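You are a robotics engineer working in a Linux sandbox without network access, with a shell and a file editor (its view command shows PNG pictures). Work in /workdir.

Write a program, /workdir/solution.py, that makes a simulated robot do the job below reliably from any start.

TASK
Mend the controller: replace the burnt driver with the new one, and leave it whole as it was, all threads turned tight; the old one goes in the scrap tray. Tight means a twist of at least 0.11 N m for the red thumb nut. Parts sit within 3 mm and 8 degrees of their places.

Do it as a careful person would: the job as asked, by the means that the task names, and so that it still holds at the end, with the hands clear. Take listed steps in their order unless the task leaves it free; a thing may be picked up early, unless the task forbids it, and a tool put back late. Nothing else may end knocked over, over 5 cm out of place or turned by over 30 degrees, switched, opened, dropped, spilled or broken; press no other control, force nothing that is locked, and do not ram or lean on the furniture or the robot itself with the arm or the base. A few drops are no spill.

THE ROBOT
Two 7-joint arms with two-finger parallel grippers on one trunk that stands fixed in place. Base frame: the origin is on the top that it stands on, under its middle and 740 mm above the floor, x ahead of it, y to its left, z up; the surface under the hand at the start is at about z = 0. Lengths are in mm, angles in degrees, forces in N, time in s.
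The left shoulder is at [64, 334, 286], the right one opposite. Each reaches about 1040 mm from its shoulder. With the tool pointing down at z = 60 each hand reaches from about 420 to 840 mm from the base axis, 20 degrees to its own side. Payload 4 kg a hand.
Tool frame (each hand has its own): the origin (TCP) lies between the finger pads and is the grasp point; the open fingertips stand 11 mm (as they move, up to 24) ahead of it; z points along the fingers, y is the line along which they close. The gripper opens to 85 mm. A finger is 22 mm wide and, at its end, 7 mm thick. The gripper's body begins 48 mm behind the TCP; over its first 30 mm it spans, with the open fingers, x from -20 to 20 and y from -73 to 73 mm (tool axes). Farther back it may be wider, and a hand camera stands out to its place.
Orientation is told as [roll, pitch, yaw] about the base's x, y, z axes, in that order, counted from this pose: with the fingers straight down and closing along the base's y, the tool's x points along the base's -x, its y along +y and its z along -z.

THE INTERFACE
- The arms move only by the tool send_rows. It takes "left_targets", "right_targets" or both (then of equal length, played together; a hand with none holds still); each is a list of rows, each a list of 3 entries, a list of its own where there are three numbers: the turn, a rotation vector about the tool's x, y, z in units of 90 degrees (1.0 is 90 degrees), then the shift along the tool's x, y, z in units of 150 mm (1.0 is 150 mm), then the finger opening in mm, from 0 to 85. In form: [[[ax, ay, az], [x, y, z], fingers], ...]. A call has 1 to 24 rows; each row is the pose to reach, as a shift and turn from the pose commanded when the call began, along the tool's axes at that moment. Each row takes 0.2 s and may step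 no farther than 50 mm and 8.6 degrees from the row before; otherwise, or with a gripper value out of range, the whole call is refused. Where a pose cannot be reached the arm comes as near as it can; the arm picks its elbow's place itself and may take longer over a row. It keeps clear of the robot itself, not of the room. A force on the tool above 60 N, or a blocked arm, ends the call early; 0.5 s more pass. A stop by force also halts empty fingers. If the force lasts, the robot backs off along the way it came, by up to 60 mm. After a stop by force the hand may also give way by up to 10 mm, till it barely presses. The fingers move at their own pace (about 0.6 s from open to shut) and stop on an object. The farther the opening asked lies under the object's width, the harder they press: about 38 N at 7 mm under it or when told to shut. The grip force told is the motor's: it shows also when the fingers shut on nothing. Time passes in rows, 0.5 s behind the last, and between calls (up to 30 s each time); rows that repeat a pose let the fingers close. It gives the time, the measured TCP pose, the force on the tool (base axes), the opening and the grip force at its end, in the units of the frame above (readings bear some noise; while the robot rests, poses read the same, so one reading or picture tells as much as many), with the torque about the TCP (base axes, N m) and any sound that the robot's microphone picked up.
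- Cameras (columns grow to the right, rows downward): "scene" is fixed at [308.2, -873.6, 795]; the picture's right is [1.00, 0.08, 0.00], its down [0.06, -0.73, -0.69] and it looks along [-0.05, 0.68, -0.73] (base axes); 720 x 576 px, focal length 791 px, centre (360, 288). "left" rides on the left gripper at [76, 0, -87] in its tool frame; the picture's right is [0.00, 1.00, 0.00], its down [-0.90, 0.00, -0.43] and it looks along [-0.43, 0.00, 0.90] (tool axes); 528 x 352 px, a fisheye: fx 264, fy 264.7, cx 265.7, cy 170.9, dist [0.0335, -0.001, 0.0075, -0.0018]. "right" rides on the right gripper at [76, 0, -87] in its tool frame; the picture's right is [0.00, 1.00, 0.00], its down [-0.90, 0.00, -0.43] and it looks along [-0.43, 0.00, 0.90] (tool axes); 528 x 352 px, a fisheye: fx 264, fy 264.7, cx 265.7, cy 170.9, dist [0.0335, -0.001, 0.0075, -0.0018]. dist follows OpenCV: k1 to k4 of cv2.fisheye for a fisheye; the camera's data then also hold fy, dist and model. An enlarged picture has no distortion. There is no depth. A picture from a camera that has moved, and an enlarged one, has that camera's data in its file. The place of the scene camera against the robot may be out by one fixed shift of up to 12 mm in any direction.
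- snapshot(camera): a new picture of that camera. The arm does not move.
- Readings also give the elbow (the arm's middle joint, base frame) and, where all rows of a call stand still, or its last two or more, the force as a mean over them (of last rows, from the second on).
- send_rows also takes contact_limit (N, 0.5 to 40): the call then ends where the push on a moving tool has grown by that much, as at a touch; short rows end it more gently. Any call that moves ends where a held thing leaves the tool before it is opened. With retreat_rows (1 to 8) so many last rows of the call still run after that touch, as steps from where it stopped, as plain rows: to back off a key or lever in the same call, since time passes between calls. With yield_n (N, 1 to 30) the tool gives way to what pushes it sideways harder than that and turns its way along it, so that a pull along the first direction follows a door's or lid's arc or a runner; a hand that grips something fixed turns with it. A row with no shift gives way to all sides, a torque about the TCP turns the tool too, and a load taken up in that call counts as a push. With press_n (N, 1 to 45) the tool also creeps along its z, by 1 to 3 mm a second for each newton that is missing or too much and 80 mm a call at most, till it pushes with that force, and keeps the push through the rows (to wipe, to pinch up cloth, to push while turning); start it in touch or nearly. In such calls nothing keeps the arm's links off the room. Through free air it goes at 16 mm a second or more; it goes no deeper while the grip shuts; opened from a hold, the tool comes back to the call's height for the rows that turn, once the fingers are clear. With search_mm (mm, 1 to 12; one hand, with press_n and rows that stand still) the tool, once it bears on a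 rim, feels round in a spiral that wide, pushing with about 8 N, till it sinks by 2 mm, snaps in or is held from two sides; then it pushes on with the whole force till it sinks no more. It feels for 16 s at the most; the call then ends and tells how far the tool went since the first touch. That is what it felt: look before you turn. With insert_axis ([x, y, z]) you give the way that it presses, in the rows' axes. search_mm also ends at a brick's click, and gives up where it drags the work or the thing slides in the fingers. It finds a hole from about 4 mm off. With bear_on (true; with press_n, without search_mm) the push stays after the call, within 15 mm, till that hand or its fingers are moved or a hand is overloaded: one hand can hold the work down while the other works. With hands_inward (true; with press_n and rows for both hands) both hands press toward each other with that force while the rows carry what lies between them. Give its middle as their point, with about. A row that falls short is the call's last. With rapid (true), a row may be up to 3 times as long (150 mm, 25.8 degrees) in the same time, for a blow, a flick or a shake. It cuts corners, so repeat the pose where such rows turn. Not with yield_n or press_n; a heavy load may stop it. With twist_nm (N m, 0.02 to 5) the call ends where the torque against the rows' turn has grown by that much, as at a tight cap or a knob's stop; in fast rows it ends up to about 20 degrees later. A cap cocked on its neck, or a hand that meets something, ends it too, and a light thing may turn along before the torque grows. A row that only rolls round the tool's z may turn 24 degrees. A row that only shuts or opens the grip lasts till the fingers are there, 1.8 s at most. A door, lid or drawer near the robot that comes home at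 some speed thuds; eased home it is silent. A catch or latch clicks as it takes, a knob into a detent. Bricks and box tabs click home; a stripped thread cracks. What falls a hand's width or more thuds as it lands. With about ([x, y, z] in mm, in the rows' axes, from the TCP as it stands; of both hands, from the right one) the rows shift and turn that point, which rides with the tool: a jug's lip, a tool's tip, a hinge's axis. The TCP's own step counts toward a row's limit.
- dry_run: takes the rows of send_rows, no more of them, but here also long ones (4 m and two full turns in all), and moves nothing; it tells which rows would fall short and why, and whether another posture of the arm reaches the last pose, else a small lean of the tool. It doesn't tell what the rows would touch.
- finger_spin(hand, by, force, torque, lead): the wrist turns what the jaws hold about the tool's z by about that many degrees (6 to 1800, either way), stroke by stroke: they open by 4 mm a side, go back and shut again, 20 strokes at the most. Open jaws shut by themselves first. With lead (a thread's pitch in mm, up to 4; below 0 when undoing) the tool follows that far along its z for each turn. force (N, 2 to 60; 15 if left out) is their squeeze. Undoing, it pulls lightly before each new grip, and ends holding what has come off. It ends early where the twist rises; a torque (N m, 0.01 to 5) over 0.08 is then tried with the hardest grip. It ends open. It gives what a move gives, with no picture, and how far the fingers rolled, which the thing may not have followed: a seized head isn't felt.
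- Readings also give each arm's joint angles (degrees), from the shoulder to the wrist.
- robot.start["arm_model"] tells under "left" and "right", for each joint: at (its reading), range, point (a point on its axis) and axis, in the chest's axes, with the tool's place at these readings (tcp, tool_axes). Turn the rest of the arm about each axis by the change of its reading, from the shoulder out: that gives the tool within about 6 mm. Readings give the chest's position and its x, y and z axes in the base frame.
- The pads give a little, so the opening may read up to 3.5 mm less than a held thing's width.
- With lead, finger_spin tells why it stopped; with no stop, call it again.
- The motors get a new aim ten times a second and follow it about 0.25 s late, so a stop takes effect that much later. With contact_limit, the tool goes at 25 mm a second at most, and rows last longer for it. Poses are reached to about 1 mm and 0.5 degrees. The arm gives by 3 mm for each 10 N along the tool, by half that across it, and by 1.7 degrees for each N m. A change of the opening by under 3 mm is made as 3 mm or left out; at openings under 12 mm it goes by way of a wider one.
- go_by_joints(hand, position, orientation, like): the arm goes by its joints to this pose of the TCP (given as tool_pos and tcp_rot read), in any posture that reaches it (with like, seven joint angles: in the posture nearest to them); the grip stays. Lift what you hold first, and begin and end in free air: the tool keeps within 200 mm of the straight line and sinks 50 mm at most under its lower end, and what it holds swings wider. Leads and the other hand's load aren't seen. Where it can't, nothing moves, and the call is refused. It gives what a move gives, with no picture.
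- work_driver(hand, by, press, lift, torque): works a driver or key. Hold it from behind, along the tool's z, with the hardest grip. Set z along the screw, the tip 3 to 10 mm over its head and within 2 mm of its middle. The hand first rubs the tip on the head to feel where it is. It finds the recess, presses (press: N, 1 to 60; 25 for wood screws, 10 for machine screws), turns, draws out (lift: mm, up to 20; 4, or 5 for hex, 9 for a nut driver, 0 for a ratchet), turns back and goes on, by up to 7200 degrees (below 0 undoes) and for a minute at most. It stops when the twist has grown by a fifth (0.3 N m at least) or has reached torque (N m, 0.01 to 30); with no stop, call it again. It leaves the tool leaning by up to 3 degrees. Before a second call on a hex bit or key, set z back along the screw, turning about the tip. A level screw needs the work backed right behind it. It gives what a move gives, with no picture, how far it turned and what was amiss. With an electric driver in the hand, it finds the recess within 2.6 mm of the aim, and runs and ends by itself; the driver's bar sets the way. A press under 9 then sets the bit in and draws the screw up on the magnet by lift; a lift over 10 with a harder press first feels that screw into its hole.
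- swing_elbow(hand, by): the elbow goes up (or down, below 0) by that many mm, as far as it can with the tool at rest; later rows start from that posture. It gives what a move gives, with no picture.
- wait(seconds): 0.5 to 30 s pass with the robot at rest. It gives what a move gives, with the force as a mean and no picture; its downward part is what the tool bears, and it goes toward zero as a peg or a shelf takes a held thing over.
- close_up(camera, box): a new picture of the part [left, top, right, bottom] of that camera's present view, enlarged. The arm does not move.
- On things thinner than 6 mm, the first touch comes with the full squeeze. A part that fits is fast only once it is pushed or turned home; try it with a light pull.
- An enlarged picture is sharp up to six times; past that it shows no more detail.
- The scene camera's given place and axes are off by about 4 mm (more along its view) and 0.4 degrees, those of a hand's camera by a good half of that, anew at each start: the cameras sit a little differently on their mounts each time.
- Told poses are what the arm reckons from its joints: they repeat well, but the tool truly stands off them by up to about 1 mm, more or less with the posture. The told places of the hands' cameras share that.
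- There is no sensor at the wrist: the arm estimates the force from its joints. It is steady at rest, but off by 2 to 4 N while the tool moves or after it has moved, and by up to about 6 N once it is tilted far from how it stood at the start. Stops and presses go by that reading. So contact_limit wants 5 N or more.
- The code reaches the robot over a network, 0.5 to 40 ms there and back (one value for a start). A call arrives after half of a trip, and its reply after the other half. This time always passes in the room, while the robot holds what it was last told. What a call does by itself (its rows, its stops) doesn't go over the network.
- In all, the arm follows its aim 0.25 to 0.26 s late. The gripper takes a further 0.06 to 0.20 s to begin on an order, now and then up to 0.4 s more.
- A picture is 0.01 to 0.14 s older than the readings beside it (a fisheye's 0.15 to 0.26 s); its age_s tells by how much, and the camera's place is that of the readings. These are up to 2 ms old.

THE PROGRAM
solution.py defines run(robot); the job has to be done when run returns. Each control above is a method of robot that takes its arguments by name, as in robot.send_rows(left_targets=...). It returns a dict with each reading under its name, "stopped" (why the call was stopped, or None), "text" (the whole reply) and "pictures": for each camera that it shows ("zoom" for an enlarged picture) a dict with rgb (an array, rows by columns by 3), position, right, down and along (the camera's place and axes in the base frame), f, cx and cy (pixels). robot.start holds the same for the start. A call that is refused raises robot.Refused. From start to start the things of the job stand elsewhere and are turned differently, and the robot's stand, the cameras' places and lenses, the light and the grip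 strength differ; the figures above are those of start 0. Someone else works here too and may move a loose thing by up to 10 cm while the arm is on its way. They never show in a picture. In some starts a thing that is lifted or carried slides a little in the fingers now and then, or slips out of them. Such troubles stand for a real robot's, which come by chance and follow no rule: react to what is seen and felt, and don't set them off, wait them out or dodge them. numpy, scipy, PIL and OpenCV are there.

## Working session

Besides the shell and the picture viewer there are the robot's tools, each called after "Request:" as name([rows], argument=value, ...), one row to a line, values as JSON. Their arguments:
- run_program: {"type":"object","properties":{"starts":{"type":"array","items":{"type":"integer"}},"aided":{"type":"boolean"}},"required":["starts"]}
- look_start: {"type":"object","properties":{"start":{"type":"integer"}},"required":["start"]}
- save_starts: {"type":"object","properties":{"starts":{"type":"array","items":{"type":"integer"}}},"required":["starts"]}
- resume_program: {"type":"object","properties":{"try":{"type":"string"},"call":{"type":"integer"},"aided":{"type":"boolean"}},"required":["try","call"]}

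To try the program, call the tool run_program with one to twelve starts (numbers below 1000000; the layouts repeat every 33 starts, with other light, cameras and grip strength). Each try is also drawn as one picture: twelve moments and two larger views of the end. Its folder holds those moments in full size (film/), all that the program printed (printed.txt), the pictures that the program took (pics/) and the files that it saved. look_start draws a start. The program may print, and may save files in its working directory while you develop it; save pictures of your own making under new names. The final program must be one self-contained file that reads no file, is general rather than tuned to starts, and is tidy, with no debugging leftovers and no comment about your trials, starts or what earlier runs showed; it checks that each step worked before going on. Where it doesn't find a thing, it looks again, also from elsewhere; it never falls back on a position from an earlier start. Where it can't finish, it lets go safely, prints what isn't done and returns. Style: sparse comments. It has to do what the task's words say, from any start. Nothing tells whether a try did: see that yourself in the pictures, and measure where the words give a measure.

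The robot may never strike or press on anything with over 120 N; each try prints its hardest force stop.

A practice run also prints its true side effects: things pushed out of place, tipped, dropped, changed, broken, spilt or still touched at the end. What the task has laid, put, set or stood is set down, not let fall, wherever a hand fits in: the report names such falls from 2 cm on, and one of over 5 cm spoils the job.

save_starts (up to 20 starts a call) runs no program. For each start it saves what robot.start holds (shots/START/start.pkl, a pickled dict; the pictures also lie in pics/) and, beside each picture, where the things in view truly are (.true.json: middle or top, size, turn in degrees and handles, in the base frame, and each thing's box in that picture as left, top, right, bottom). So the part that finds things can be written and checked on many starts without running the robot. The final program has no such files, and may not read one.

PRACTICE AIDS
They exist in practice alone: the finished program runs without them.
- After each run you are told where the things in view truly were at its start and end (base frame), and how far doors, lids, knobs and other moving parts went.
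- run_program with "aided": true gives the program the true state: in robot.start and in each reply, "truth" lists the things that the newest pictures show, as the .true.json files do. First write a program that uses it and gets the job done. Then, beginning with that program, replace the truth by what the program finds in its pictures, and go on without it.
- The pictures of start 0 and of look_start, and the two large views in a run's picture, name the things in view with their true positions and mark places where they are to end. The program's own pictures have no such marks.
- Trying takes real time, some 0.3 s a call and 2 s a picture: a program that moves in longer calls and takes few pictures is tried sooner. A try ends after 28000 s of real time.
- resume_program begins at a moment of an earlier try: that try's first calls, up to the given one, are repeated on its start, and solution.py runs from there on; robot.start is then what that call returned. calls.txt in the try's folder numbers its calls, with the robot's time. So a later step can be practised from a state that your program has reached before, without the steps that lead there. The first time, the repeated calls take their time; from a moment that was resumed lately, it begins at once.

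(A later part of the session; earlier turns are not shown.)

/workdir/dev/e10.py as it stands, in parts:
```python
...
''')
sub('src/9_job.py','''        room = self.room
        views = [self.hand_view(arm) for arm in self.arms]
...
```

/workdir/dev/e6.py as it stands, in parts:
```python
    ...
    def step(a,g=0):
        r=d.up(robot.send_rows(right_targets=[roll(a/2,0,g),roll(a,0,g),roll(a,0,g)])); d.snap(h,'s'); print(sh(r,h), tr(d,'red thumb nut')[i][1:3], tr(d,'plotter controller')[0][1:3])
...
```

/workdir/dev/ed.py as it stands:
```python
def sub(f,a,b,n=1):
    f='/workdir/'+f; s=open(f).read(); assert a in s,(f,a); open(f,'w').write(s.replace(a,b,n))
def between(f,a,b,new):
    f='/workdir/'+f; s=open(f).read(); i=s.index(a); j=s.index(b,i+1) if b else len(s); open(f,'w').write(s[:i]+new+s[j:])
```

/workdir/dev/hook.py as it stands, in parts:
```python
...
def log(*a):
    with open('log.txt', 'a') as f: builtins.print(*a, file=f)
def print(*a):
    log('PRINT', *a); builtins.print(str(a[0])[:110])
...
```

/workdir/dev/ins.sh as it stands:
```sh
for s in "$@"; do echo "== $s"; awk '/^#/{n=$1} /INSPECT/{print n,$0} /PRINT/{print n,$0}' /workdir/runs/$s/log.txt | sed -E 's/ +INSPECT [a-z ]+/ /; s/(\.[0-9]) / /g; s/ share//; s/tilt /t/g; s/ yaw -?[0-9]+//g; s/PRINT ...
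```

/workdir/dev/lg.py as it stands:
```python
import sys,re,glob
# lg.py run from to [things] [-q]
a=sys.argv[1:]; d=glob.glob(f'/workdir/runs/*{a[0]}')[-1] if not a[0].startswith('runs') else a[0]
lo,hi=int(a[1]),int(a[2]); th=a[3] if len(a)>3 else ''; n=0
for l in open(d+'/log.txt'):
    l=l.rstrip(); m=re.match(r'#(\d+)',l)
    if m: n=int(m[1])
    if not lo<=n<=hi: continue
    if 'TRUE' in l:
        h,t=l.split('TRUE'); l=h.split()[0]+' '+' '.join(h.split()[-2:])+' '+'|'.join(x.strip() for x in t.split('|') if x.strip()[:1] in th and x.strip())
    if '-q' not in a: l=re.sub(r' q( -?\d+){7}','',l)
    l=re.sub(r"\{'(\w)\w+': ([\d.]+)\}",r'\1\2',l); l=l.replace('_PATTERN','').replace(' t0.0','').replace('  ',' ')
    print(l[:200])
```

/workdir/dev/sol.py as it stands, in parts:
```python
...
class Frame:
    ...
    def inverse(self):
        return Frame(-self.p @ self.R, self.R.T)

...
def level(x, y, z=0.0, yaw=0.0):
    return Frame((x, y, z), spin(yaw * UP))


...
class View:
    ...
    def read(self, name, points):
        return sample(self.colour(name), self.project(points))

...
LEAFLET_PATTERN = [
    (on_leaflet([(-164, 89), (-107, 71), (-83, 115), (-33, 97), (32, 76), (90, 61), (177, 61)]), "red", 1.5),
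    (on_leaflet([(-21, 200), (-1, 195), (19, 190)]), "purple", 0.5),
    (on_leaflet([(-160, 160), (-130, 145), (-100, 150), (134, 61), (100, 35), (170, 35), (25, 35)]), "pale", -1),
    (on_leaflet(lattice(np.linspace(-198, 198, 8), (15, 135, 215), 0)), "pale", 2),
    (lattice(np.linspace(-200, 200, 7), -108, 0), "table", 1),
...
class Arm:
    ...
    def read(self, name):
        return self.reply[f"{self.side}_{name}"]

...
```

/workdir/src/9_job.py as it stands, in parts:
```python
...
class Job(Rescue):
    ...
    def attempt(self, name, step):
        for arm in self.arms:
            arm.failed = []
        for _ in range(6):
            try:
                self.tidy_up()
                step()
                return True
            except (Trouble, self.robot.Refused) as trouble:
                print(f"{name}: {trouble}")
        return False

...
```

Request:
run_program(starts=[69,77,78,79,80,81,82,83,85,87,88,90], aided=true)

```text
start 69: the program ran to its end; ended at 767 s after 384 calls; force stops 0; side effects: none; picture: runs/035_start69/film.png
truly, at the start (base frame, mm): plotter controller middle [199.0, -236.0, 33.0], turned -77.0 degrees; fan hood middle [199.0, -236.0, 36.0], turned -77.0 degrees; driver middle [276.0, -358.0, 11.0], turned -27.0 degrees; red thumb nut middle [186.0, -182.0, 63.0], turned -77.0 degrees; red thumb nut middle [211.0, -291.0, 63.0], turned -77.0 degrees; scrap tray top [404.0, -403.0, 4.0], turned 115.0 degrees; leaflet middle [371.0, -123.0, 133.0], turned -46.0 degrees; spares holder middle [325.0, -474.0, 6.0], turned -45.0 degrees; scrap tray middle [404.0, -403.0, 14.0], turned 115.0 degrees
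truly, at the end (base frame, mm): plotter controller middle [199.0, -236.0, 33.0], turned -79.0 degrees; fan hood middle [198.0, -236.0, 36.0], turned -79.0 degrees; driver middle [199.0, -236.0, 32.0], turned -79.0 degrees; red thumb nut middle [188.0, -181.0, 63.0], turned -40.0 degrees; red thumb nut middle [210.0, -290.0, 63.0], turned 25.0 degrees; burnt driver middle [397.0, -388.0, 15.0], turned 120.0 degrees; scrap tray top [404.0, -403.0, 4.0], turned 115.0 degrees; leaflet middle [371.0, -123.0, 133.0], turned -46.0 degrees
put the burnt driver in the scrap tray: there is no room for the burnt driver
The controller is mended.

start 77: the program ran to its end; ended at 705 s after 362 calls; force stops 0; side effects: none; picture: runs/035_start77/film.png
truly, at the start (base frame, mm): plotter controller middle [101.0, -138.0, 33.0], turned -20.0 degrees; fan hood middle [101.0, -138.0, 36.0], turned -20.0 degrees; driver middle [306.0, -275.0, 11.0], turned -89.0 degrees; red thumb nut middle [48.0, -119.0, 63.0], turned -20.0 degrees; red thumb nut middle [153.0, -157.0, 63.0], turned -20.0 degrees; scrap tray top [366.0, -371.0, 4.0], turned -54.0 degrees; leaflet middle [521.0, -66.0, 133.0], turned -43.0 degrees; spares holder middle [325.0, -474.0, 6.0], turned -45.0 degrees; scrap tray middle [366.0, -371.0, 14.0], turned -54.0 degrees
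truly, at the end (base frame, mm): plotter controller middle [101.0, -136.0, 33.0], turned -20.0 degrees; fan hood middle [102.0, -136.0, 36.0], turned -20.0 degrees; driver middle [102.0, -136.0, 32.0], turned -20.0 degrees; red thumb nut middle [49.0, -117.0, 63.0], turned 127.0 degrees; red thumb nut middle [154.0, -155.0, 63.0], turned 38.0 degrees; burnt driver middle [376.0, -387.0, 15.0], turned -60.0 degrees; scrap tray top [366.0, -371.0, 4.0], turned -54.0 degrees
The controller is mended.

start 78: the program ran to its end; ended at 742 s after 358 calls; force stops 0; side effects: none; picture: runs/035_start78/film.png
truly, at the start (base frame, mm): plotter controller middle [233.0, -301.0, 33.0], turned -94.0 degrees; fan hood middle [233.0, -301.0, 36.0], turned -94.0 degrees; driver middle [375.0, -263.0, 11.0], turned 28.0 degrees; red thumb nut middle [236.0, -245.0, 63.0], turned -94.0 degrees; red thumb nut middle [229.0, -356.0, 63.0], turned -94.0 degrees; scrap tray top [424.0, -389.0, 4.0], turned -45.0 degrees; leaflet middle [447.0, -87.0, 133.0], turned -56.0 degrees; scrap tray middle [424.0, -389.0, 14.0], turned -45.0 degrees; spares holder middle [325.0, -474.0, 6.0], turned -45.0 degrees
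truly, at the end (base frame, mm): plotter controller middle [231.0, -300.0, 33.0], turned -93.0 degrees; fan hood middle [231.0, -300.0, 36.0], turned -93.0 degrees; driver middle [233.0, -268.0, 34.0], turned -93.0 degrees; driver middle [231.0, -300.0, 32.0], turned -93.0 degrees; red thumb nut middle [234.0, -244.0, 63.0], turned 24.0 degrees; red thumb nut middle [229.0, -356.0, 63.0], turned 52.0 degrees; burnt driver middle [405.0, -372.0, 15.0], turned -119.0 degrees; scrap tray top [421.0, -386.0, 4.0], turned -44.0 degrees
put the burnt driver in the scrap tray: the burnt driver slipped out
The controller is mended.

start 79: the program ran to its end; ended at 665 s after 332 calls; force stops 0; side effects: none; picture: runs/035_start79/film.png
truly, at the start (base frame, mm): plotter controller middle [263.0, 233.0, 33.0], turned -81.0 degrees; fan hood middle [263.0, 233.0, 36.0], turned -81.0 degrees; driver middle [150.0, 268.0, 11.0], turned -115.0 degrees; red thumb nut middle [255.0, 289.0, 63.0], turned -81.0 degrees; red thumb nut middle [272.0, 178.0, 63.0], turned -81.0 degrees; scrap tray top [196.0, -17.0, 4.0], turned -172.0 degrees; leaflet middle [494.0, 161.0, 133.0], turned -84.0 degrees; scrap tray middle [196.0, -17.0, 14.0], turned -172.0 degrees; spares holder middle [95.0, -65.0, 6.0], turned -90.0 degrees
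truly, at the end (base frame, mm): plotter controller middle [264.0, 233.0, 33.0], turned -81.0 degrees; fan hood middle [263.0, 233.0, 36.0], turned -81.0 degrees; driver middle [264.0, 233.0, 32.0], turned -81.0 degrees; red thumb nut middle [254.0, 289.0, 63.0], turned 66.0 degrees; red thumb nut middle [273.0, 178.0, 63.0], turned -14.0 degrees; burnt driver middle [215.0, -15.0, 15.0], turned -90.0 degrees; scrap tray top [196.0, -17.0, 4.0], turned -172.0 degrees; scrap tray middle [196.0, -17.0, 14.0], turned -172.0 degrees; spares holder middle [95.0, -65.0, 6.0], turned -90.0 degrees
The controller is mended.

start 80: the program ran to its end; ended at 660 s after 349 calls; force stops 0; side effects: none; picture: runs/035_start80/film.png
truly, at the start (base frame, mm): plotter controller middle [202.0, 142.0, 33.0], turned -19.0 degrees; fan hood middle [202.0, 142.0, 36.0], turned -19.0 degrees; driver middle [36.0, 81.0, 11.0], turned -158.0 degrees; red thumb nut middle [149.0, 160.0, 63.0], turned -19.0 degrees; red thumb nut middle [256.0, 124.0, 63.0], turned -19.0 degrees; scrap tray top [240.0, -26.0, 4.0], turned 65.0 degrees; leaflet middle [500.0, 22.0, 133.0], turned -98.0 degrees; scrap tray middle [240.0, -26.0, 14.0], turned 65.0 degrees; spares holder middle [95.0, -165.0, 6.0], turned -90.0 degrees
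truly, at the end (base frame, mm): plotter controller middle [202.0, 140.0, 33.0], turned -20.0 degrees; fan hood middle [203.0, 140.0, 36.0], turned -20.0 degrees; driver middle [202.0, 140.0, 32.0], turned -20.0 degrees; red thumb nut middle [150.0, 159.0, 63.0], turned 151.0 degrees; red thumb nut middle [255.0, 121.0, 63.0], turned -162.0 degrees; burnt driver middle [249.0, -9.0, 15.0], turned -30.0 degrees; scrap tray top [240.0, -26.0, 4.0], turned 65.0 degrees; scrap tray middle [240.0, -26.0, 14.0], turned 65.0 degrees; spares holder middle [95.0, -165.0, 6.0], turned -90.0 degrees
The controller is mended.

start 81: the program ran to its end; ended at 751 s after 376 calls; force stops 0; side effects: none; picture: runs/035_start81/film.png
truly, at the start (base frame, mm): plotter controller middle [286.0, -216.0, 33.0], turned -20.0 degrees; fan hood middle [286.0, -216.0, 36.0], turned -20.0 degrees; driver middle [192.0, -355.0, 11.0], turned 64.0 degrees; red thumb nut middle [233.0, -197.0, 63.0], turned -20.0 degrees; red thumb nut middle [339.0, -235.0, 63.0], turned -20.0 degrees; scrap tray top [394.0, -415.0, 4.0], turned 142.0 degrees; leaflet middle [539.0, -71.0, 133.0], turned -45.0 degrees; spares holder middle [325.0, -474.0, 6.0], turned -45.0 degrees; scrap tray middle [394.0, -415.0, 14.0], turned 142.0 degrees
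truly, at the end (base frame, mm): plotter controller middle [283.0, -214.0, 33.0], turned -21.0 degrees; fan hood middle [283.0, -215.0, 36.0], turned -21.0 degrees; driver middle [283.0, -214.0, 32.0], turned -21.0 degrees; red thumb nut middle [231.0, -194.0, 63.0], turned -58.0 degrees; red thumb nut middle [336.0, -234.0, 63.0], turned 92.0 degrees; burnt driver middle [379.0, -398.0, 15.0], turned -60.0 degrees; scrap tray top [394.0, -415.0, 4.0], turned 142.0 degrees
The controller is mended.

start 82: the program ran to its end; ended at 787 s after 402 calls; force stops 0; side effects: none; picture: runs/035_start82/film.png
truly, at the start (base frame, mm): plotter controller middle [242.0, -274.0, 33.0], turned -30.0 degrees; fan hood middle [242.0, -274.0, 36.0], turned -30.0 degrees; driver middle [174.0, -414.0, 11.0], turned 158.0 degrees; red thumb nut middle [193.0, -246.0, 63.0], turned -30.0 degrees; red thumb nut middle [290.0, -301.0, 63.0], turned -30.0 degrees; scrap tray top [393.0, -378.0, 4.0], turned 2.0 degrees; leaflet middle [467.0, -110.0, 133.0], turned -53.0 degrees; spares holder middle [325.0, -474.0, 6.0], turned -45.0 degrees; scrap tray middle [393.0, -378.0, 14.0], turned 2.0 degrees
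truly, at the end (base frame, mm): plotter controller middle [242.0, -272.0, 33.0], turned -30.0 degrees; fan hood middle [242.0, -273.0, 36.0], turned -30.0 degrees; driver middle [270.0, -288.0, 34.0], turned -30.0 degrees; driver middle [242.0, -272.0, 32.0], turned -30.0 degrees; red thumb nut middle [193.0, -244.0, 63.0], turned -160.0 degrees; red thumb nut middle [290.0, -300.0, 63.0], turned 41.0 degrees; burnt driver middle [376.0, -375.0, 14.0], turned 30.0 degrees; scrap tray top [393.0, -378.0, 4.0], turned 2.0 degrees
take off the first thumb nut: the thumb nut slipped out
put the burnt driver in the scrap tray: the burnt driver slipped out
The controller is mended.

start 83: the program ran to its end; ended at 761 s after 381 calls; force stops 0; side effects: none; picture: runs/035_start83/film.png
truly, at the start (base frame, mm): plotter controller middle [206.0, -260.0, 33.0], turned -62.0 degrees; fan hood middle [206.0, -260.0, 36.0], turned -62.0 degrees; driver middle [178.0, -468.0, 11.0], turned 110.0 degrees; red thumb nut middle [179.0, -211.0, 63.0], turned -62.0 degrees; red thumb nut middle [232.0, -310.0, 63.0], turned -62.0 degrees; scrap tray top [358.0, -348.0, 4.0], turned 129.0 degrees; leaflet middle [390.0, -29.0, 133.0], turned -30.0 degrees; spares holder middle [325.0, -474.0, 6.0], turned -45.0 degrees; scrap tray middle [358.0, -348.0, 14.0], turned 129.0 degrees
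truly, at the end (base frame, mm): plotter controller middle [206.0, -257.0, 33.0], turned -63.0 degrees; fan hood middle [206.0, -258.0, 36.0], turned -63.0 degrees; red thumb nut middle [180.0, -207.0, 63.0], turned 162.0 degrees; red thumb nut middle [231.0, -307.0, 63.0], turned 59.0 degrees; burnt driver middle [345.0, -331.0, 15.0], turned -60.0 degrees; scrap tray top [358.0, -348.0, 4.0], turned 129.0 degrees; leaflet middle [390.0, -29.0, 133.0], turned -30.0 degrees
The controller is mended.

start 85: the program ran to its end; ended at 698 s after 374 calls; force stops 0; side effects: none; picture: runs/035_start85/film.png
truly, at the start (base frame, mm): plotter controller middle [201.0, 188.0, 33.0], turned -142.0 degrees; fan hood middle [201.0, 188.0, 36.0], turned -142.0 degrees; driver middle [187.0, -142.0, 11.0], turned -49.0 degrees; red thumb nut middle [245.0, 222.0, 63.0], turned -142.0 degrees; red thumb nut middle [156.0, 153.0, 63.0], turned -142.0 degrees; scrap tray top [230.0, -28.0, 4.0], turned 14.0 degrees; leaflet middle [460.0, -56.0, 133.0], turned -105.0 degrees; scrap tray middle [230.0, -28.0, 14.0], turned 14.0 degrees; spares holder middle [95.0, -165.0, 6.0], turned -90.0 degrees
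truly, at the end (base frame, mm): plotter controller middle [203.0, 184.0, 33.0], turned -142.0 degrees; fan hood middle [203.0, 184.0, 36.0], turned -142.0 degrees; driver middle [203.0, 184.0, 32.0], turned -142.0 degrees; red thumb nut middle [247.0, 218.0, 63.0], turned -10.0 degrees; red thumb nut middle [159.0, 149.0, 63.0], turned -11.0 degrees; burnt driver middle [211.0, -31.0, 15.0], turned -150.0 degrees; scrap tray top [230.0, -28.0, 4.0], turned 14.0 degrees; scrap tray middle [230.0, -28.0, 14.0], turned 14.0 degrees; spares holder middle [95.0, -165.0, 6.0], turned -90.0 degrees
The controller is mended.

start 87: the simulator could not run this start; take another

start 88: the program ran to its end; ended at 682 s after 340 calls; force stops 0; side effects: none; picture: runs/035_start88/film.png
truly, at the start (base frame, mm): plotter controller middle [152.0, -181.0, 33.0], turned -62.0 degrees; fan hood middle [152.0, -181.0, 36.0], turned -62.0 degrees; driver middle [234.0, -313.0, 11.0], turned 99.0 degrees; red thumb nut middle [125.0, -132.0, 63.0], turned -62.0 degrees; red thumb nut middle [178.0, -230.0, 63.0], turned -62.0 degrees; scrap tray top [322.0, -267.0, 4.0], turned 54.0 degrees; leaflet middle [535.0, -137.0, 133.0], turned -34.0 degrees; spares holder middle [325.0, -474.0, 6.0], turned -45.0 degrees; scrap tray middle [322.0, -267.0, 14.0], turned 54.0 degrees
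truly, at the end (base frame, mm): plotter controller middle [152.0, -179.0, 33.0], turned -61.0 degrees; fan hood middle [153.0, -179.0, 36.0], turned -61.0 degrees; driver middle [152.0, -180.0, 32.0], turned -61.0 degrees; red thumb nut middle [125.0, -130.0, 63.0], turned 0.0 degrees; red thumb nut middle [179.0, -228.0, 63.0], turned 111.0 degrees; burnt driver middle [311.0, -286.0, 15.0], turned -60.0 degrees; scrap tray top [322.0, -267.0, 4.0], turned 54.0 degrees
The controller is mended.

start 90: the program ran to its end; ended at 690 s after 355 calls; force stops 0; side effects: none; picture: runs/035_start90/film.png
truly, at the start (base frame, mm): plotter controller middle [194.0, -109.0, 33.0], turned -46.0 degrees; fan hood middle [194.0, -109.0, 36.0], turned -46.0 degrees; driver middle [312.0, -574.0, 11.0], turned 58.0 degrees; red thumb nut middle [155.0, -69.0, 63.0], turned -46.0 degrees; red thumb nut middle [233.0, -150.0, 63.0], turned -46.0 degrees; scrap tray top [238.0, -320.0, 4.0], turned -109.0 degrees; leaflet middle [334.0, 7.0, 133.0], turned -46.0 degrees; spares holder middle [325.0, -474.0, 6.0], turned -45.0 degrees; scrap tray middle [238.0, -320.0, 14.0], turned -109.0 degrees
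truly, at the end (base frame, mm): plotter controller middle [194.0, -108.0, 33.0], turned -46.0 degrees; fan hood middle [194.0, -108.0, 36.0], turned -46.0 degrees; driver middle [171.0, -85.0, 34.0], turned -46.0 degrees; driver middle [216.0, -130.0, 34.0], turned -46.0 degrees; driver middle [194.0, -108.0, 32.0], turned -46.0 degrees; red thumb nut middle [155.0, -68.0, 63.0], turned 88.0 degrees; red thumb nut middle [233.0, -148.0, 63.0], turned 58.0 degrees; burnt driver middle [243.0, -304.0, 15.0], turned -30.0 degrees; scrap tray top [238.0, -320.0, 4.0], turned -109.0 degrees; leaflet middle [334.0, 7.0, 133.0], turned -46.0 degrees
The controller is mended.
```

```bash
cd /workdir; grep -l "leant\|stops so far" runs/035*/log.txt; N=30 bash dev/ins.sh 035_start78 035_start82 035_start69; python3 - <<'E'
import glob,re,sys
sys.path.insert(0,'dev')
from sol import *
for d in sorted(glob.glob('/workdir/runs/035_*/log.txt')):
    txt=open(d).read(); m=re.search(r'L (-?\d+) (-?\d+) \d+ y(-?\d+)',txt); L=level(int(m[1]),int(m[2]),0,int(m[3]))
    ms=re.findall(r'match LEAFLET_PATTERN (\S+) (\S+) \S+ y(\S+) \S+ (\S+)',txt)
    print(d[-10:-8],*['[%.0f %.0f %s]'%(*L.inverse()((float(a),float(b),0))[:2],s[1:]) for a,b,c,s in ms],end='; ')
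E
echo; python3 dev/lg.py 035_start69 113 135 | grep -v "raise_elbow" | cut -c1-125
```

```text
== 035_start78
#128  burnt driver slipped out;#135 250 -198 11 t180 true 250 -198 11 t180;#358 PRINT The controller is mended.;
== 035_start82
#54  thumb nut slipped out;#61 309 -179 6 t0 true 310 -179 7 t0;#129  burnt driver slipped out;#148 327 -198 9 t106 true 328 -199 10 t106;#402 PRINT The controller is mended.;
== 035_start69
#130 re is no room for the burnt driver;#384 PRINT The controller is mended.;
69 [-29 32 .34] [390 -401 .18] [0 -3 .58] [3 -2 .69]; 77 [1 1 .70] [-1 -8 .17] [1 -1 .93]; 78 [2 -2 .60] [2 1 .30] [4 -1 .91]; 79 [1 -0 .80] [1 -2 .52]; 80 [6 -0 .74] [1 -2 .31] [3 -2 .71]; 81 [2 -2 .98] [-2 2 .53]; 82 [2 -3 .79] [1 -3 .61]; 83 [2 -1 .38] [3 -2 .85] [1 -1 .40] [4 -3 .89]; 85 [2 3 .84] [3 -0 .76]; 88 [-3 -1 .59] [3 -3 .82]; 90 [-5 -2 .65] [4 -1 .78]; 
#113 t287.7 travel/follow l11 p 319.5 -231.7 305.0 r 0.4 2.0 104.9 F 1.4 1.0 -1.4 Tz 0.19 o56.0 g21.7
#114 t290.4 travel/follow l11 p 553.7 -106.4 334.0 r 0.3 3.9 138.9 F 0.8 0.1 -2.6 Tz 0.1 o56.0 g21.7
#115 t293.1 travel/follow l11 p 618.5 -106.7 57.2 r 0.1 1.2 99.8 F 0.9 -1.7 -1.5 Tz 0.14 o56.0 g21.7
#116 t294.0 rest_on/lower l1 p 617.6 -106.8 53.0 r 0.1 1.2 99.8 F 0.9 -0.6 -0.7 Tz 0.12 o56.0 g21.6
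#117 t297.0 rest_on/lower l15 c6.0 p 617.7 -107.0 42.4 r 0.1 1.0 99.8 F 0.5 -0.8 -0.4 Tz 0.18 o56.0 g21.6 STOP stopped in row
  lower short 1.1
#118 t297.9 let_go/fingers l1 p 617.7 -106.9 42.1 r 0.1 1.5 99.9 F 0.8 -0.6 -0.7 Tz 0.08 o78.4 g0.1
#119 t298.8 let_go/rise l2 p 617.8 -105.9 78.5 r 0.0 1.5 99.9 F 0.9 -0.5 0.7 Tz -0.03 o78.4 g0.1
===== find the burnt driver
#120 t302.8 travel/follow l14 p 401.0 -47.4 389.4 r -0.1 -4.8 51.5 F 0.7 -0.2 0.5 Tz 0.03 o85.2 g0.1
#121 t306.1 travel/follow l14 p 219.3 -197.0 128.8 r -0.2 -0.2 60.1 F 1.7 0.7 1.1 Tz 0.17 o85.2 g0.0
#122 close_up left 
  match OPEN 198.3 -236.1 0.0 y-76.8 0.86
  MEASURE controller True 197.1 -236.0 0.0 y-77.7 share 0.79
#123 close_up left 
===== put the burnt driver in the scrap tray
  grip burnt driver left 0.0 2.5 19.0 180.0 0.0 False
#124 t310.3 travel/follow l8 p 198.8 -234.2 98.0 r 0.0 0.0 102.1 F 0.4 1.0 -1.9 Tz 0.03 o27.6 g0.0
#125 close_up left 
  match OPEN 198.6 -234.5 0.0 y-80.7 0.62
  MEASURE controller True 197.5 -236.8 0.0 y-77.5 share 0.97
#126 t311.4 go_down_to/descend l1 p 200.0 -235.9 74.5 r 0.0 0.1 102.5 F 1.6 -0.4 -0.6 Tz 0.08 o27.6 g0.0
#127 t312.7 go_down_to/descend l3 c9 p 199.7 -235.8 61.7 r 0.0 0.1 102.5 F 1.9 0.4 -1.0 Tz 0.25 o27.6 g0.0
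#128 t313.8 grasp/fingers l1 p 199.9 -236.2 61.9 r 0.0 0.1 102.5 F 2.0 0.4 -0.7 Tz 0.21 o14.0 g24.8
#129 t315.9 lift/rise l8 c30 p 199.6 -235.8 86.3 r 0.0 0.1 102.5 F 1.3 -0.3 -0.8 Tz 0.07 o14.0 g24.7 heard: pop
#130 snapshot scene 
PRINT put the burnt driver in the scrap tray: there is no room for the burnt driver
#131 snapshot scene 
#132 t320.8 travel/follow l9 p 206.4 -377.6 55.8 r 0.0 0.2 100.0 F 1.2 0.9 -0.7 Tz 0.19 o14.0 g24.8
#133 t322.2 rest_on/lower l1 p 206.5 -377.6 50.8 r 0.0 0.2 100.0 F 1.6 -0.5 0.4 Tz 0.26 o14.0 g24.6
#134 t325.4 rest_on/lower l15 c6.0 p 206.4 -377.6 38.9 r 0.0 0.2 100.0 F 1.6 -1.2 -0.3 Tz 0.24 o14.0 g24.6 STOP stopped in ro
  lower short -0.1
#135 t326.6 let_go/fingers l1 p 206.4 -377.6 38.8 r 0.0 0.2 100.0 F 1.6 -1.4 -0.8 Tz 0.24 o28.1 g0.1
```

```bash
cd /workdir; python3 dev/lg.py 035_start69 0 20 | grep -E "match|spot"; python3 dev/lg.py 035_start69 135 160 | grep -E "match|grip|rest_on" | cut -c1-100;  python3 dev/lg.py 035_start82 48 55 | cut -c1-140; python3 dev/lg.py 035_start82 126 129 | cut -c1-160; python3 dev/lg.py 035_start78 126 128 | cut -c1-160
```

```text
  match LEAFLET 374.0 -80.0 0.0 y-48.0 0.34
  match LEAFLET 354.0 -682.0 0.0 y120.0 0.18
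  match LEAFLET 369.0 -125.0 0.0 y-46.0 0.58
  match CLOSED 200.0 -234.5 0.0 y-77.0 0.38
  match CLOSED 195.0 -200.0 0.0 y-74.0 0.76
  match CLOSED 196.5 -235.0 0.0 y-75.0 0.66
  match CLOSED 193.5 -201.5 0.0 y103.0 0.79
  match LEAFLET 372.0 -126.5 0.0 y-46.0 0.69
  match TRAY 405.0 -402.0 0.0 y-64.0 0.65
  spot new driver 274.8 -355.4 0.0 y0.0
  grip burnt driver left 0.0 2.5 19.0 180.0 0.0 False
#144 t337.6 rest_on/lower l1 p 169.6 -110.1 50.7 r 0.0 0.0 40.0 F 0.1 1.0 -1.6 Tz 0.09 o14.0 g24.1
#145 t340.5 rest_on/lower l15 c6.0 p 170.1 -110.1 39.1 r -0.1 0.0 40.0 F 0.5 -0.1 -1.4 Tz 0.22 o14.0
  grip burnt driver right 0.0 2.5 19.0 180.0 0.0 True
#48 t123.6 unscrew/centred l1 p 192.8 -246.0 87.7 r 0.0 0.0 -121.9 F -1.4 -1.0 1.0 Tz 0.07 o28.9 g0.1
#49 t128.5 unscrew/stroke l15 p 192.6 -245.4 87.8 r 0.1 0.1 -121.4 F 2.1 1.9 1.0 Tz 0.02 o20.7 g22.9
#50 t130.6 unscrew/rise l8 c7 p 191.7 -246.3 99.4 r 0.1 -0.1 -122.0 F -0.5 -0.5 -0.7 Tz -0.17 o20.7 g22.8
#51 snapshot scene 
#52 t133.8 travel/follow l8 p 311.9 -180.1 42.3 r 0.0 0.1 -100.1 F 0.3 -0.9 1.7 Tz 0.16 o20.7 g23.3
#53 t135.9 travel/raise_elbow l0 b250 p 312.1 -180.2 42.6 r 0.1 0.1 -100.1 F -0.4 -1.4 0.2 Tz 0.03 o20.7 g23.1
#54 t136.9 rest_on/lower l1 p 312.2 -179.8 37.9 r 0.0 0.3 -100.1 F -0.3 -0.3 2.1 Tz 0.25 o16.0 g0.1 STOP stopped in row 1 (left hand): the h
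PRINT take off the first thumb nut: the thumb nut slipped out
#55 t138.2 locate/travel l4 p 312.1 -179.8 130.5 r 0.0 0.2 -100.1 F -0.4 0.3 -0.1 Tz -0.08 o16.0 g0.0
#126 t302.8 grasp/fingers l1 p 241.7 -270.8 61.7 r -0.1 0.0 150.9 F 0.2 0.1 3.1 Tz 0.1 o14.0 g34.0
#127 t304.9 lift/rise l8 c30 p 241.3 -271.2 86.4 r -0.1 0.0 150.9 F -0.9 0.8 0.0 Tz -0.02 o14.0 g34.4 heard: pop
#128 snapshot scene 
#129 t309.2 travel/follow l11 p 384.5 -250.0 106.0 r 0.1 -0.2 160.1 F -0.2 -0.4 0.8 Tz 0.05 o8.6 g0.1 STOP stopped in row 10 (left hand): the held thing left th
PRINT put the burnt driver in the scrap tray: the burnt driver slipped out
#126 t309.3 lift/rise l8 c30 p 233.7 -300.5 87.2 r -0.2 0.1 87.5 F -1.5 -1.1 -1.4 Tz 0.06 o14.0 g27.5 heard: pop
#127 snapshot scene 
#128 t314.1 travel/follow l11 p 314.7 -160.8 112.0 r 0.1 0.3 99.7 F -0.8 -1.7 -1.0 Tz 0.1 o7.3 g0.0 STOP stopped in row 9 (left hand): the held thing left the t
PRINT put the burnt driver in the scrap tray: the burnt driver slipped out
```

```bash
cd /workdir; cat dev/build.py; python3 dev/build.py final; awk 'length>120{print FILENAME":"FNR": "$0}' src/*.py; python3 - <<'E'
import ast,re,collections
s=open('solution.py').read(); t=ast.parse(s); words=collections.Counter(re.findall(r'\w+',s))
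for n in ast.walk(t):
    if isinstance(n,(ast.FunctionDef,ast.ClassDef)):
        if words[n.name]<2: print('unused def',n.name)
    if isinstance(n,ast.FunctionDef):
        st={x.id for x in ast.walk(n) if isinstance(x,ast.Name) and isinstance(x.ctx,ast.Store)}|{a.arg for a in n.args.args}
        ld={x.id for x in ast.walk(n) if isinstance(x,ast.Name) and isinstance(x.ctx,ast.Load)}
        if st-ld-{'_','self'}: print(n.name,st-ld-{'_','self'})
    if isinstance(n,ast.Name) and n.id.isupper() and words[n.id]<2: print('const',n.id)
    if isinstance(n,ast.Attribute) and isinstance(n.ctx,ast.Store) and words[n.attr]<2: print('attr',n.attr)
E
grep -n "truth\|open(\|pickle\|#" solution.py | cut -c1-150; wc solution.py
```

```text
import glob,sys
src='\n\n'.join(open(f).read().rstrip('\n')+'\n' for f in sorted(glob.glob('/workdir/src/*.py')))
open('/workdir/dev/sol.py','w').write(src)
if len(sys.argv)>1:
    if sys.argv[1]!='final':
        for f in sys.argv[1:]: src+='\n\n'+open(f'/workdir/dev/{f}.py').read()
    open('/workdir/solution.py','w').write(src)
src/5_room.py:174:         polars = self.random.uniform((-150, 200, max(210, self.lowest + 32), -140, 0), (150, 640, 360, 140, 0), (2500, 5))
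unused def __call__
unused def __matmul__
parts {'eye'}
parts {'eye'}
parts {'eye'}
18:# The controller, with its front toward -y.
368:# Patterns, for finding things from afar: points, their colour and their weight.
412:# Outlines, for measuring things from near: convex parts and the colour that ends at their edge.
457:    # How it may lie after a fall: on the table, and on top of something.
823:        # Until the leaflet is measured, the arms stay above its top.
897:            # The robot keeps its elbows clear by itself, so their near misses count for little.
1452:# Half the hood's width as it lies, the point to grip, the squeeze, and the roll that tips it over.
1508:        # From here on the load counts as upright at the final pitch, with its foot at the lowest point.
1743:        # After letting go, the arm springs back to its aim only once it moves.
1832:            # Only the open controller shows which way round it stands.
  2082  11891 102775 solution.py
```

```bash
cd /workdir; python3 - <<'E'
import glob,re,collections
n=0
for f in sorted(glob.glob('runs/0[23]*/log.txt')):
    if f[5:8] in ('025','026','028','030','031'): continue
    n+=1; step=''; out=[]; L=open(f).read().split('\n')
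    for i,l in enumerate(L):
        if l.startswith('====='): step=l[6:]
        if 'MEASURE' in l and 'False' in l: out.append(step[:22]+':'+l.split()[1]+l[-5:])
    if out: print(f[5:-8],out[:4])
print(n)
E
```

```text
021_start0 ['take off the hood:hood 0.43']
021_start2 ['find the burnt driver:controller 0.15', 'tighten the first thum:thumb 0.00']
021_start3 ['take off the hood:hood 0.50']
021_start7 ['put the hood back:hood 0.11']
023_start10 ['fit the new driver:new 0.43']
023_start13 ['tighten the first thum:thumb 0.00']
023_start21 ['find the burnt driver:controller 0.41']
024_start22 ['tighten the second thu:thumb 0.57', 'tighten the second thu:thumb 0.59', 'tighten the second thu:thumb 0.57', 'tighten the second thu:thumb 0.56']
024_start26 ['find the burnt driver:controller 0.41']
024_start31 ['find the burnt driver:controller 0.40', 'find the burnt driver:controller 0.21', 'find the burnt driver:controller 0.22', 'find the burnt driver:controller 0.23']
027_start1 ['put the hood back:hood 0.10']
029_start35 ['tighten the second thu:thumb 0.00']
029_start41 ['put the hood back:hood 0.15']
032_start50 ['fit the new driver:new 0.00']
032_start51 ['tighten the first thum:thumb 0.00']
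034_start73 ['tighten the second thu:thumb 0.00']
035_start78 ['fit the new driver:new 0.00']
035_start83 ['tighten the first thum:thumb 0.00']
035_start90 ['find the burnt driver:controller 0.58']
91
```

```bash
cd /workdir; python3 - <<'E'
import sys; sys.path.insert(0,'dev')
from ed import *
sub('src/5_room.py','''        polars = self.random.uniform((-150, 200, max(210, self.lowest + 32), -140, 0), (150, 640, 360, 140, 0), (2500, 5))
''','''        low = max(210, self.lowest + 32)
        polars = self.random.uniform((-150, 200, low, -140, 0), (150, 640, 360, 140, 0), (2500, 5))
''')
sub('src/9_job.py','''            except (Trouble, self.robot.Refused) as trouble:
                print(f"{name}''','''            except Exception as trouble:
                print(f"{name}''')
sub('src/9_job.py','''        except (Trouble, self.robot.Refused) as trouble:''','''        except Exception as trouble:''')
E
python3 dev/build.py final; cp -r src bak/src_ctx7b; python3 -c "import solution"
```

```text
(no output)
```

Request:
run_program(starts=[91,92,93,94,95,96,97,98,120,100,101,102])

```text
start 91: the program ran to its end; ended at 645 s after 340 calls; force stops 0; side effects: none; picture: runs/036_start91/film.png
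truly, at the start (base frame, mm): plotter controller middle [250.0, 198.0, 33.0], turned -135.0 degrees; fan hood middle [250.0, 198.0, 36.0], turned -135.0 degrees; driver middle [254.0, 32.0, 11.0], turned -14.0 degrees; red thumb nut middle [289.0, 238.0, 63.0], turned -135.0 degrees; red thumb nut middle [211.0, 158.0, 63.0], turned -135.0 degrees; scrap tray top [79.0, 130.0, 4.0], turned -33.0 degrees; leaflet middle [521.0, 45.0, 133.0], turned -90.0 degrees
truly, at the end (base frame, mm): plotter controller middle [251.0, 196.0, 33.0], turned -133.0 degrees; fan hood middle [250.0, 196.0, 36.0], turned -133.0 degrees; driver middle [251.0, 196.0, 32.0], turned -133.0 degrees; red thumb nut middle [289.0, 236.0, 63.0], turned -8.0 degrees; red thumb nut middle [212.0, 155.0, 63.0], turned -4.0 degrees; burnt driver middle [95.0, 120.0, 15.0], turned -120.0 degrees; scrap tray top [79.0, 130.0, 4.0], turned -33.0 degrees; spares holder middle [95.0, -65.0, 6.0], turned -90.0 degrees; scrap tray middle [79.0, 130.0, 14.0], turned -33.0 degrees
The controller is mended.

start 92: the program ran to its end; ended at 650 s after 341 calls; force stops 0; side effects: none; picture: runs/036_start92/film.png
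truly, at the start (base frame, mm): plotter controller middle [175.0, 137.0, 33.0], turned 137.0 degrees; fan hood middle [175.0, 137.0, 36.0], turned 137.0 degrees; driver middle [228.0, 420.0, 11.0], turned 168.0 degrees; red thumb nut middle [216.0, 99.0, 63.0], turned 137.0 degrees; red thumb nut middle [134.0, 175.0, 63.0], turned 137.0 degrees; scrap tray top [-2.0, 118.0, 4.0], turned -160.0 degrees; spares holder middle [155.0, 315.0, 6.0], turned 90.0 degrees
truly, at the end (base frame, mm): plotter controller middle [177.0, 135.0, 33.0], turned 137.0 degrees; fan hood middle [177.0, 135.0, 36.0], turned 137.0 degrees; driver middle [177.0, 135.0, 32.0], turned 137.0 degrees; red thumb nut middle [218.0, 98.0, 63.0], turned 36.0 degrees; red thumb nut middle [135.0, 173.0, 63.0], turned -136.0 degrees; burnt driver middle [18.0, 123.0, 15.0], turned 150.0 degrees; scrap tray top [-2.0, 118.0, 4.0], turned -160.0 degrees; scrap tray middle [-2.0, 118.0, 14.0], turned -160.0 degrees
The controller is mended.

start 93: the program ran to its end; ended at 642 s after 334 calls; force stops 0; side effects: none; picture: runs/036_start93/film.png
truly, at the start (base frame, mm): plotter controller middle [234.0, 170.0, 33.0], turned -47.0 degrees; fan hood middle [235.0, 170.0, 36.0], turned -47.0 degrees; driver middle [140.0, 35.0, 11.0], turned -15.0 degrees; red thumb nut middle [196.0, 211.0, 63.0], turned -47.0 degrees; red thumb nut middle [273.0, 129.0, 63.0], turned -47.0 degrees; scrap tray top [225.0, -75.0, 4.0], turned -90.0 degrees; leaflet middle [481.0, 131.0, 133.0], turned -80.0 degrees; scrap tray middle [225.0, -75.0, 14.0], turned -90.0 degrees; spares holder middle [95.0, -65.0, 6.0], turned -90.0 degrees
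truly, at the end (base frame, mm): plotter controller middle [235.0, 169.0, 33.0], turned -46.0 degrees; fan hood middle [235.0, 169.0, 36.0], turned -46.0 degrees; driver middle [235.0, 169.0, 32.0], turned -46.0 degrees; red thumb nut middle [197.0, 210.0, 63.0], turned 26.0 degrees; red thumb nut middle [274.0, 129.0, 63.0], turned 171.0 degrees; burnt driver middle [223.0, -51.0, 15.0], turned -60.0 degrees; scrap tray top [225.0, -75.0, 4.0], turned -90.0 degrees; spares holder middle [95.0, -65.0, 6.0], turned -90.0 degrees; scrap tray middle [225.0, -75.0, 14.0], turned -90.0 degrees
The controller is mended.

start 94: the program ran to its end; ended at 662 s after 343 calls; force stops 0; side effects: none; picture: runs/036_start94/film.png
truly, at the start (base frame, mm): plotter controller middle [123.0, -90.0, 33.0], turned 2.0 degrees; fan hood middle [123.0, -90.0, 36.0], turned 2.0 degrees; driver middle [316.0, -368.0, 11.0], turned -159.0 degrees; red thumb nut middle [68.0, -92.0, 63.0], turned 2.0 degrees; red thumb nut middle [179.0, -88.0, 63.0], turned 2.0 degrees; scrap tray top [283.0, -247.0, 4.0], turned -16.0 degrees; leaflet middle [378.0, 44.0, 133.0], turned -47.0 degrees; spares holder middle [254.0, -403.0, 6.0], turned -45.0 degrees; scrap tray middle [283.0, -247.0, 14.0], turned -16.0 degrees
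truly, at the end (base frame, mm): plotter controller middle [123.0, -89.0, 33.0], turned 1.0 degrees; fan hood middle [123.0, -89.0, 36.0], turned 1.0 degrees; driver middle [155.0, -88.0, 34.0], turned 1.0 degrees; driver middle [123.0, -89.0, 32.0], turned 1.0 degrees; red thumb nut middle [67.0, -90.0, 63.0], turned 102.0 degrees; red thumb nut middle [179.0, -88.0, 63.0], turned 71.0 degrees; burnt driver middle [261.0, -243.0, 15.0], turned 0.0 degrees; scrap tray top [284.0, -247.0, 4.0], turned -16.0 degrees; leaflet middle [378.0, 44.0, 133.0], turned -47.0 degrees
The controller is mended.

start 95: the program ran to its end; ended at 698 s after 376 calls; force stops 0; side effects: none; picture: runs/036_start95/film.png
truly, at the start (base frame, mm): plotter controller middle [153.0, -121.0, 33.0], turned -92.0 degrees; fan hood middle [153.0, -121.0, 36.0], turned -92.0 degrees; driver middle [432.0, -516.0, 11.0], turned 11.0 degrees; red thumb nut middle [154.0, -65.0, 63.0], turned -92.0 degrees; red thumb nut middle [151.0, -177.0, 63.0], turned -92.0 degrees; scrap tray top [356.0, -281.0, 4.0], turned -78.0 degrees; leaflet middle [440.0, -73.0, 133.0], turned -47.0 degrees; spares holder middle [325.0, -474.0, 6.0], turned -45.0 degrees; scrap tray middle [356.0, -281.0, 14.0], turned -78.0 degrees
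truly, at the end (base frame, mm): plotter controller middle [155.0, -120.0, 33.0], turned -92.0 degrees; fan hood middle [155.0, -121.0, 36.0], turned -92.0 degrees; driver middle [155.0, -88.0, 34.0], turned -92.0 degrees; driver middle [154.0, -152.0, 34.0], turned -92.0 degrees; driver middle [155.0, -120.0, 32.0], turned -92.0 degrees; red thumb nut middle [156.0, -64.0, 63.0], turned 59.0 degrees; red thumb nut middle [153.0, -176.0, 63.0], turned 118.0 degrees; burnt driver middle [354.0, -264.0, 15.0], turned -89.0 degrees; scrap tray top [356.0, -281.0, 4.0], turned -78.0 degrees; leaflet middle [440.0, -73.0, 133.0], turned -47.0 degrees
The controller is mended.

start 96: the program ran to its end; ended at 810 s after 401 calls; force stops 0; side effects: none; picture: runs/036_start96/film.png
truly, at the start (base frame, mm): plotter controller middle [164.0, -94.0, 33.0], turned -84.0 degrees; fan hood middle [164.0, -94.0, 36.0], turned -84.0 degrees; driver middle [134.0, -224.0, 11.0], turned 126.0 degrees; red thumb nut middle [158.0, -39.0, 63.0], turned -84.0 degrees; red thumb nut middle [170.0, -150.0, 63.0], turned -84.0 degrees; scrap tray top [318.0, -283.0, 4.0], turned -45.0 degrees; leaflet middle [379.0, 12.0, 133.0], turned -46.0 degrees; spares holder middle [219.0, -368.0, 6.0], turned -45.0 degrees; scrap tray middle [318.0, -283.0, 14.0], turned -45.0 degrees
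truly, at the end (base frame, mm): plotter controller middle [164.0, -94.0, 33.0], turned -84.0 degrees; fan hood middle [164.0, -93.0, 36.0], turned -84.0 degrees; driver middle [164.0, -94.0, 32.0], turned -84.0 degrees; red thumb nut middle [158.0, -38.0, 63.0], turned 176.0 degrees; red thumb nut middle [169.0, -149.0, 63.0], turned -37.0 degrees; burnt driver middle [307.0, -269.0, 15.0], turned -90.0 degrees; scrap tray top [318.0, -283.0, 4.0], turned -45.0 degrees; leaflet middle [379.0, 12.0, 133.0], turned -46.0 degrees
The controller is mended.

start 97: the program ran to its end; ended at 701 s after 350 calls; force stops 0; side effects: none; picture: runs/036_start97/film.png
truly, at the start (base frame, mm): plotter controller middle [306.0, 417.0, 33.0], turned -118.0 degrees; fan hood middle [306.0, 417.0, 36.0], turned -118.0 degrees; driver middle [259.0, 177.0, 11.0], turned 124.0 degrees; red thumb nut middle [333.0, 466.0, 63.0], turned -118.0 degrees; red thumb nut middle [280.0, 367.0, 63.0], turned -118.0 degrees; scrap tray top [148.0, 145.0, 4.0], turned -9.0 degrees; leaflet middle [329.0, 28.0, 133.0], turned -126.0 degrees; scrap tray middle [148.0, 145.0, 14.0], turned -9.0 degrees
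truly, at the end (base frame, mm): plotter controller middle [305.0, 417.0, 33.0], turned -121.0 degrees; fan hood middle [305.0, 418.0, 36.0], turned -121.0 degrees; driver middle [305.0, 417.0, 32.0], turned -121.0 degrees; red thumb nut middle [333.0, 465.0, 63.0], turned -41.0 degrees; red thumb nut middle [276.0, 369.0, 63.0], turned 6.0 degrees; burnt driver middle [167.0, 142.0, 15.0], turned -149.0 degrees; scrap tray top [148.0, 145.0, 4.0], turned -9.0 degrees
The controller is mended.

start 98: the program ran to its end; ended at 796 s after 433 calls; force stops 0; side effects: none; picture: runs/036_start98/film.png
truly, at the start (base frame, mm): plotter controller middle [114.0, 181.0, 33.0], turned -99.0 degrees; fan hood middle [114.0, 181.0, 36.0], turned -99.0 degrees; driver middle [213.0, 14.0, 11.0], turned 71.0 degrees; red thumb nut middle [123.0, 236.0, 63.0], turned -99.0 degrees; red thumb nut middle [106.0, 126.0, 63.0], turned -99.0 degrees; scrap tray top [261.0, 175.0, 4.0], turned 119.0 degrees; leaflet middle [479.0, 181.0, 133.0], turned -82.0 degrees; scrap tray middle [261.0, 175.0, 14.0], turned 119.0 degrees; spares holder middle [95.0, -65.0, 6.0], turned -90.0 degrees
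truly, at the end (base frame, mm): plotter controller middle [121.0, 167.0, 33.0], turned -98.0 degrees; fan hood middle [121.0, 168.0, 36.0], turned -98.0 degrees; driver middle [121.0, 167.0, 32.0], turned -98.0 degrees; red thumb nut middle [129.0, 222.0, 63.0], turned -8.0 degrees; red thumb nut middle [113.0, 111.0, 63.0], turned 114.0 degrees; burnt driver middle [269.0, 157.0, 15.0], turned -120.0 degrees; scrap tray top [261.0, 175.0, 4.0], turned 119.0 degrees; spares holder middle [95.0, -65.0, 6.0], turned -90.0 degrees; scrap tray middle [261.0, 175.0, 14.0], turned 119.0 degrees
The controller is mended.

start 120: the program ran to its end; ended at 744 s after 357 calls; force stops 0; side effects: none; picture: runs/036_start120/film.png
truly, at the start (base frame, mm): plotter controller middle [296.0, 407.0, 33.0], turned -124.0 degrees; fan hood middle [296.0, 407.0, 36.0], turned -124.0 degrees; driver middle [119.0, 235.0, 11.0], turned -117.0 degrees; red thumb nut middle [328.0, 453.0, 63.0], turned -124.0 degrees; red thumb nut middle [265.0, 360.0, 63.0], turned -124.0 degrees; scrap tray top [83.0, 97.0, 4.0], turned 46.0 degrees; leaflet middle [383.0, 149.0, 133.0], turned -129.0 degrees; scrap tray middle [83.0, 97.0, 14.0], turned 46.0 degrees
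truly, at the end (base frame, mm): plotter controller middle [298.0, 407.0, 33.0], turned -125.0 degrees; fan hood middle [298.0, 408.0, 36.0], turned -125.0 degrees; driver middle [316.0, 434.0, 34.0], turned -125.0 degrees; driver middle [279.0, 381.0, 34.0], turned -125.0 degrees; driver middle [298.0, 407.0, 32.0], turned -125.0 degrees; red thumb nut middle [330.0, 453.0, 63.0], turned -27.0 degrees; red thumb nut middle [265.0, 362.0, 63.0], turned -112.0 degrees; burnt driver middle [84.0, 98.0, 15.0], turned 120.0 degrees; scrap tray top [83.0, 97.0, 4.0], turned 46.0 degrees; leaflet middle [383.0, 149.0, 133.0], turned -129.0 degrees; scrap tray middle [83.0, 97.0, 14.0], turned 46.0 degrees; spares holder middle [21.0, 170.0, 6.0], turned -135.0 degrees
The controller is mended.

start 100: the program ran to its end; ended at 792 s after 428 calls; force stops 0; side effects: none; picture: runs/036_start100/film.png
truly, at the start (base frame, mm): plotter controller middle [90.0, -158.0, 33.0], turned 83.0 degrees; fan hood middle [90.0, -158.0, 36.0], turned 83.0 degrees; driver middle [5.0, 143.0, 11.0], turned 101.0 degrees; red thumb nut middle [84.0, -214.0, 63.0], turned 83.0 degrees; red thumb nut middle [97.0, -103.0, 63.0], turned 83.0 degrees; scrap tray top [181.0, 57.0, 4.0], turned 124.0 degrees; scrap tray middle [181.0, 57.0, 14.0], turned 124.0 degrees
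truly, at the end (base frame, mm): plotter controller middle [90.0, -145.0, 33.0], turned 84.0 degrees; fan hood middle [90.0, -145.0, 36.0], turned 84.0 degrees; red thumb nut middle [84.0, -201.0, 63.0], turned 32.0 degrees; red thumb nut middle [95.0, -89.0, 63.0], turned -118.0 degrees; burnt driver middle [191.0, 38.0, 15.0], turned 90.0 degrees; scrap tray top [181.0, 57.0, 4.0], turned 124.0 degrees; scrap tray middle [181.0, 57.0, 14.0], turned 124.0 degrees; leaflet middle [-204.0, 135.0, 133.0], turned 103.0 degrees
tighten the first thumb nut: the thumb nut slipped out
The controller is mended.

start 101: the program ran to its end; ended at 513 s after 288 calls; force stops 0; side effects: none; picture: runs/036_start101/film.png
truly, at the start (base frame, mm): plotter controller middle [297.0, 413.0, 33.0], turned -115.0 degrees; fan hood middle [297.0, 413.0, 36.0], turned -115.0 degrees; driver middle [250.0, 174.0, 11.0], turned -141.0 degrees; red thumb nut middle [321.0, 463.0, 63.0], turned -115.0 degrees; red thumb nut middle [273.0, 362.0, 63.0], turned -115.0 degrees; scrap tray top [156.0, 125.0, 4.0], turned 115.0 degrees; leaflet middle [388.0, 79.0, 133.0], turned -130.0 degrees; scrap tray middle [156.0, 125.0, 14.0], turned 115.0 degrees
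truly, at the end (base frame, mm): plotter controller middle [297.0, 412.0, 33.0], turned -115.0 degrees; fan hood middle [420.0, 538.0, 20.0], turned -61.0 degrees; driver middle [310.0, 441.0, 34.0], turned -115.0 degrees; driver middle [283.0, 383.0, 34.0], turned -115.0 degrees; driver middle [250.0, 174.0, 11.0], turned -141.0 degrees; red thumb nut middle [420.0, 411.0, 7.0], turned 22.0 degrees; red thumb nut middle [383.0, 323.0, 7.0], turned -1.0 degrees; burnt driver middle [225.0, 68.0, 11.0], turned 170.0 degrees; scrap tray top [156.0, 125.0, 4.0], turned 115.0 degrees; leaflet middle [388.0, 79.0, 133.0], turned -130.0 degrees; scrap tray middle [156.0, 125.0, 14.0], turned 115.0 degrees
put the burnt driver in the scrap tray: the left arm does not get there
put the burnt driver in the scrap tray: the left arm does not get there
put the burnt driver in the scrap tray: the left arm does not get there
put the burnt driver in the scrap tray: the left arm does not get there
put the burnt driver in the scrap tray: the left arm does not get there
put the burnt driver in the scrap tray: the left arm does not get there
Not done: put the burnt driver in the scrap tray; fit the new driver; put the hood back; tighten the second thumb nut; tighten the first thumb nut; slide the controller back; take the hands away

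start 102: the program ran to its end; ended at 744 s after 362 calls; force stops 0; side effects: none; picture: runs/036_start102/film.png
truly, at the start (base frame, mm): plotter controller middle [199.0, -236.0, 33.0], turned -77.0 degrees; fan hood middle [199.0, -236.0, 36.0], turned -77.0 degrees; driver middle [276.0, -358.0, 11.0], turned -27.0 degrees; red thumb nut middle [186.0, -182.0, 63.0], turned -77.0 degrees; red thumb nut middle [211.0, -291.0, 63.0], turned -77.0 degrees; scrap tray top [404.0, -403.0, 4.0], turned 115.0 degrees; spares holder middle [325.0, -474.0, 6.0], turned -45.0 degrees; scrap tray middle [404.0, -403.0, 14.0], turned 115.0 degrees; leaflet middle [371.0, -123.0, 133.0], turned -46.0 degrees
truly, at the end (base frame, mm): plotter controller middle [197.0, -236.0, 33.0], turned -78.0 degrees; fan hood middle [196.0, -236.0, 36.0], turned -78.0 degrees; driver middle [197.0, -236.0, 32.0], turned -78.0 degrees; red thumb nut middle [185.0, -182.0, 63.0], turned 31.0 degrees; red thumb nut middle [208.0, -291.0, 63.0], turned 91.0 degrees; burnt driver middle [397.0, -387.0, 15.0], turned -60.0 degrees; scrap tray top [404.0, -403.0, 4.0], turned 115.0 degrees; leaflet middle [371.0, -123.0, 133.0], turned -46.0 degrees
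The controller is mended.
```

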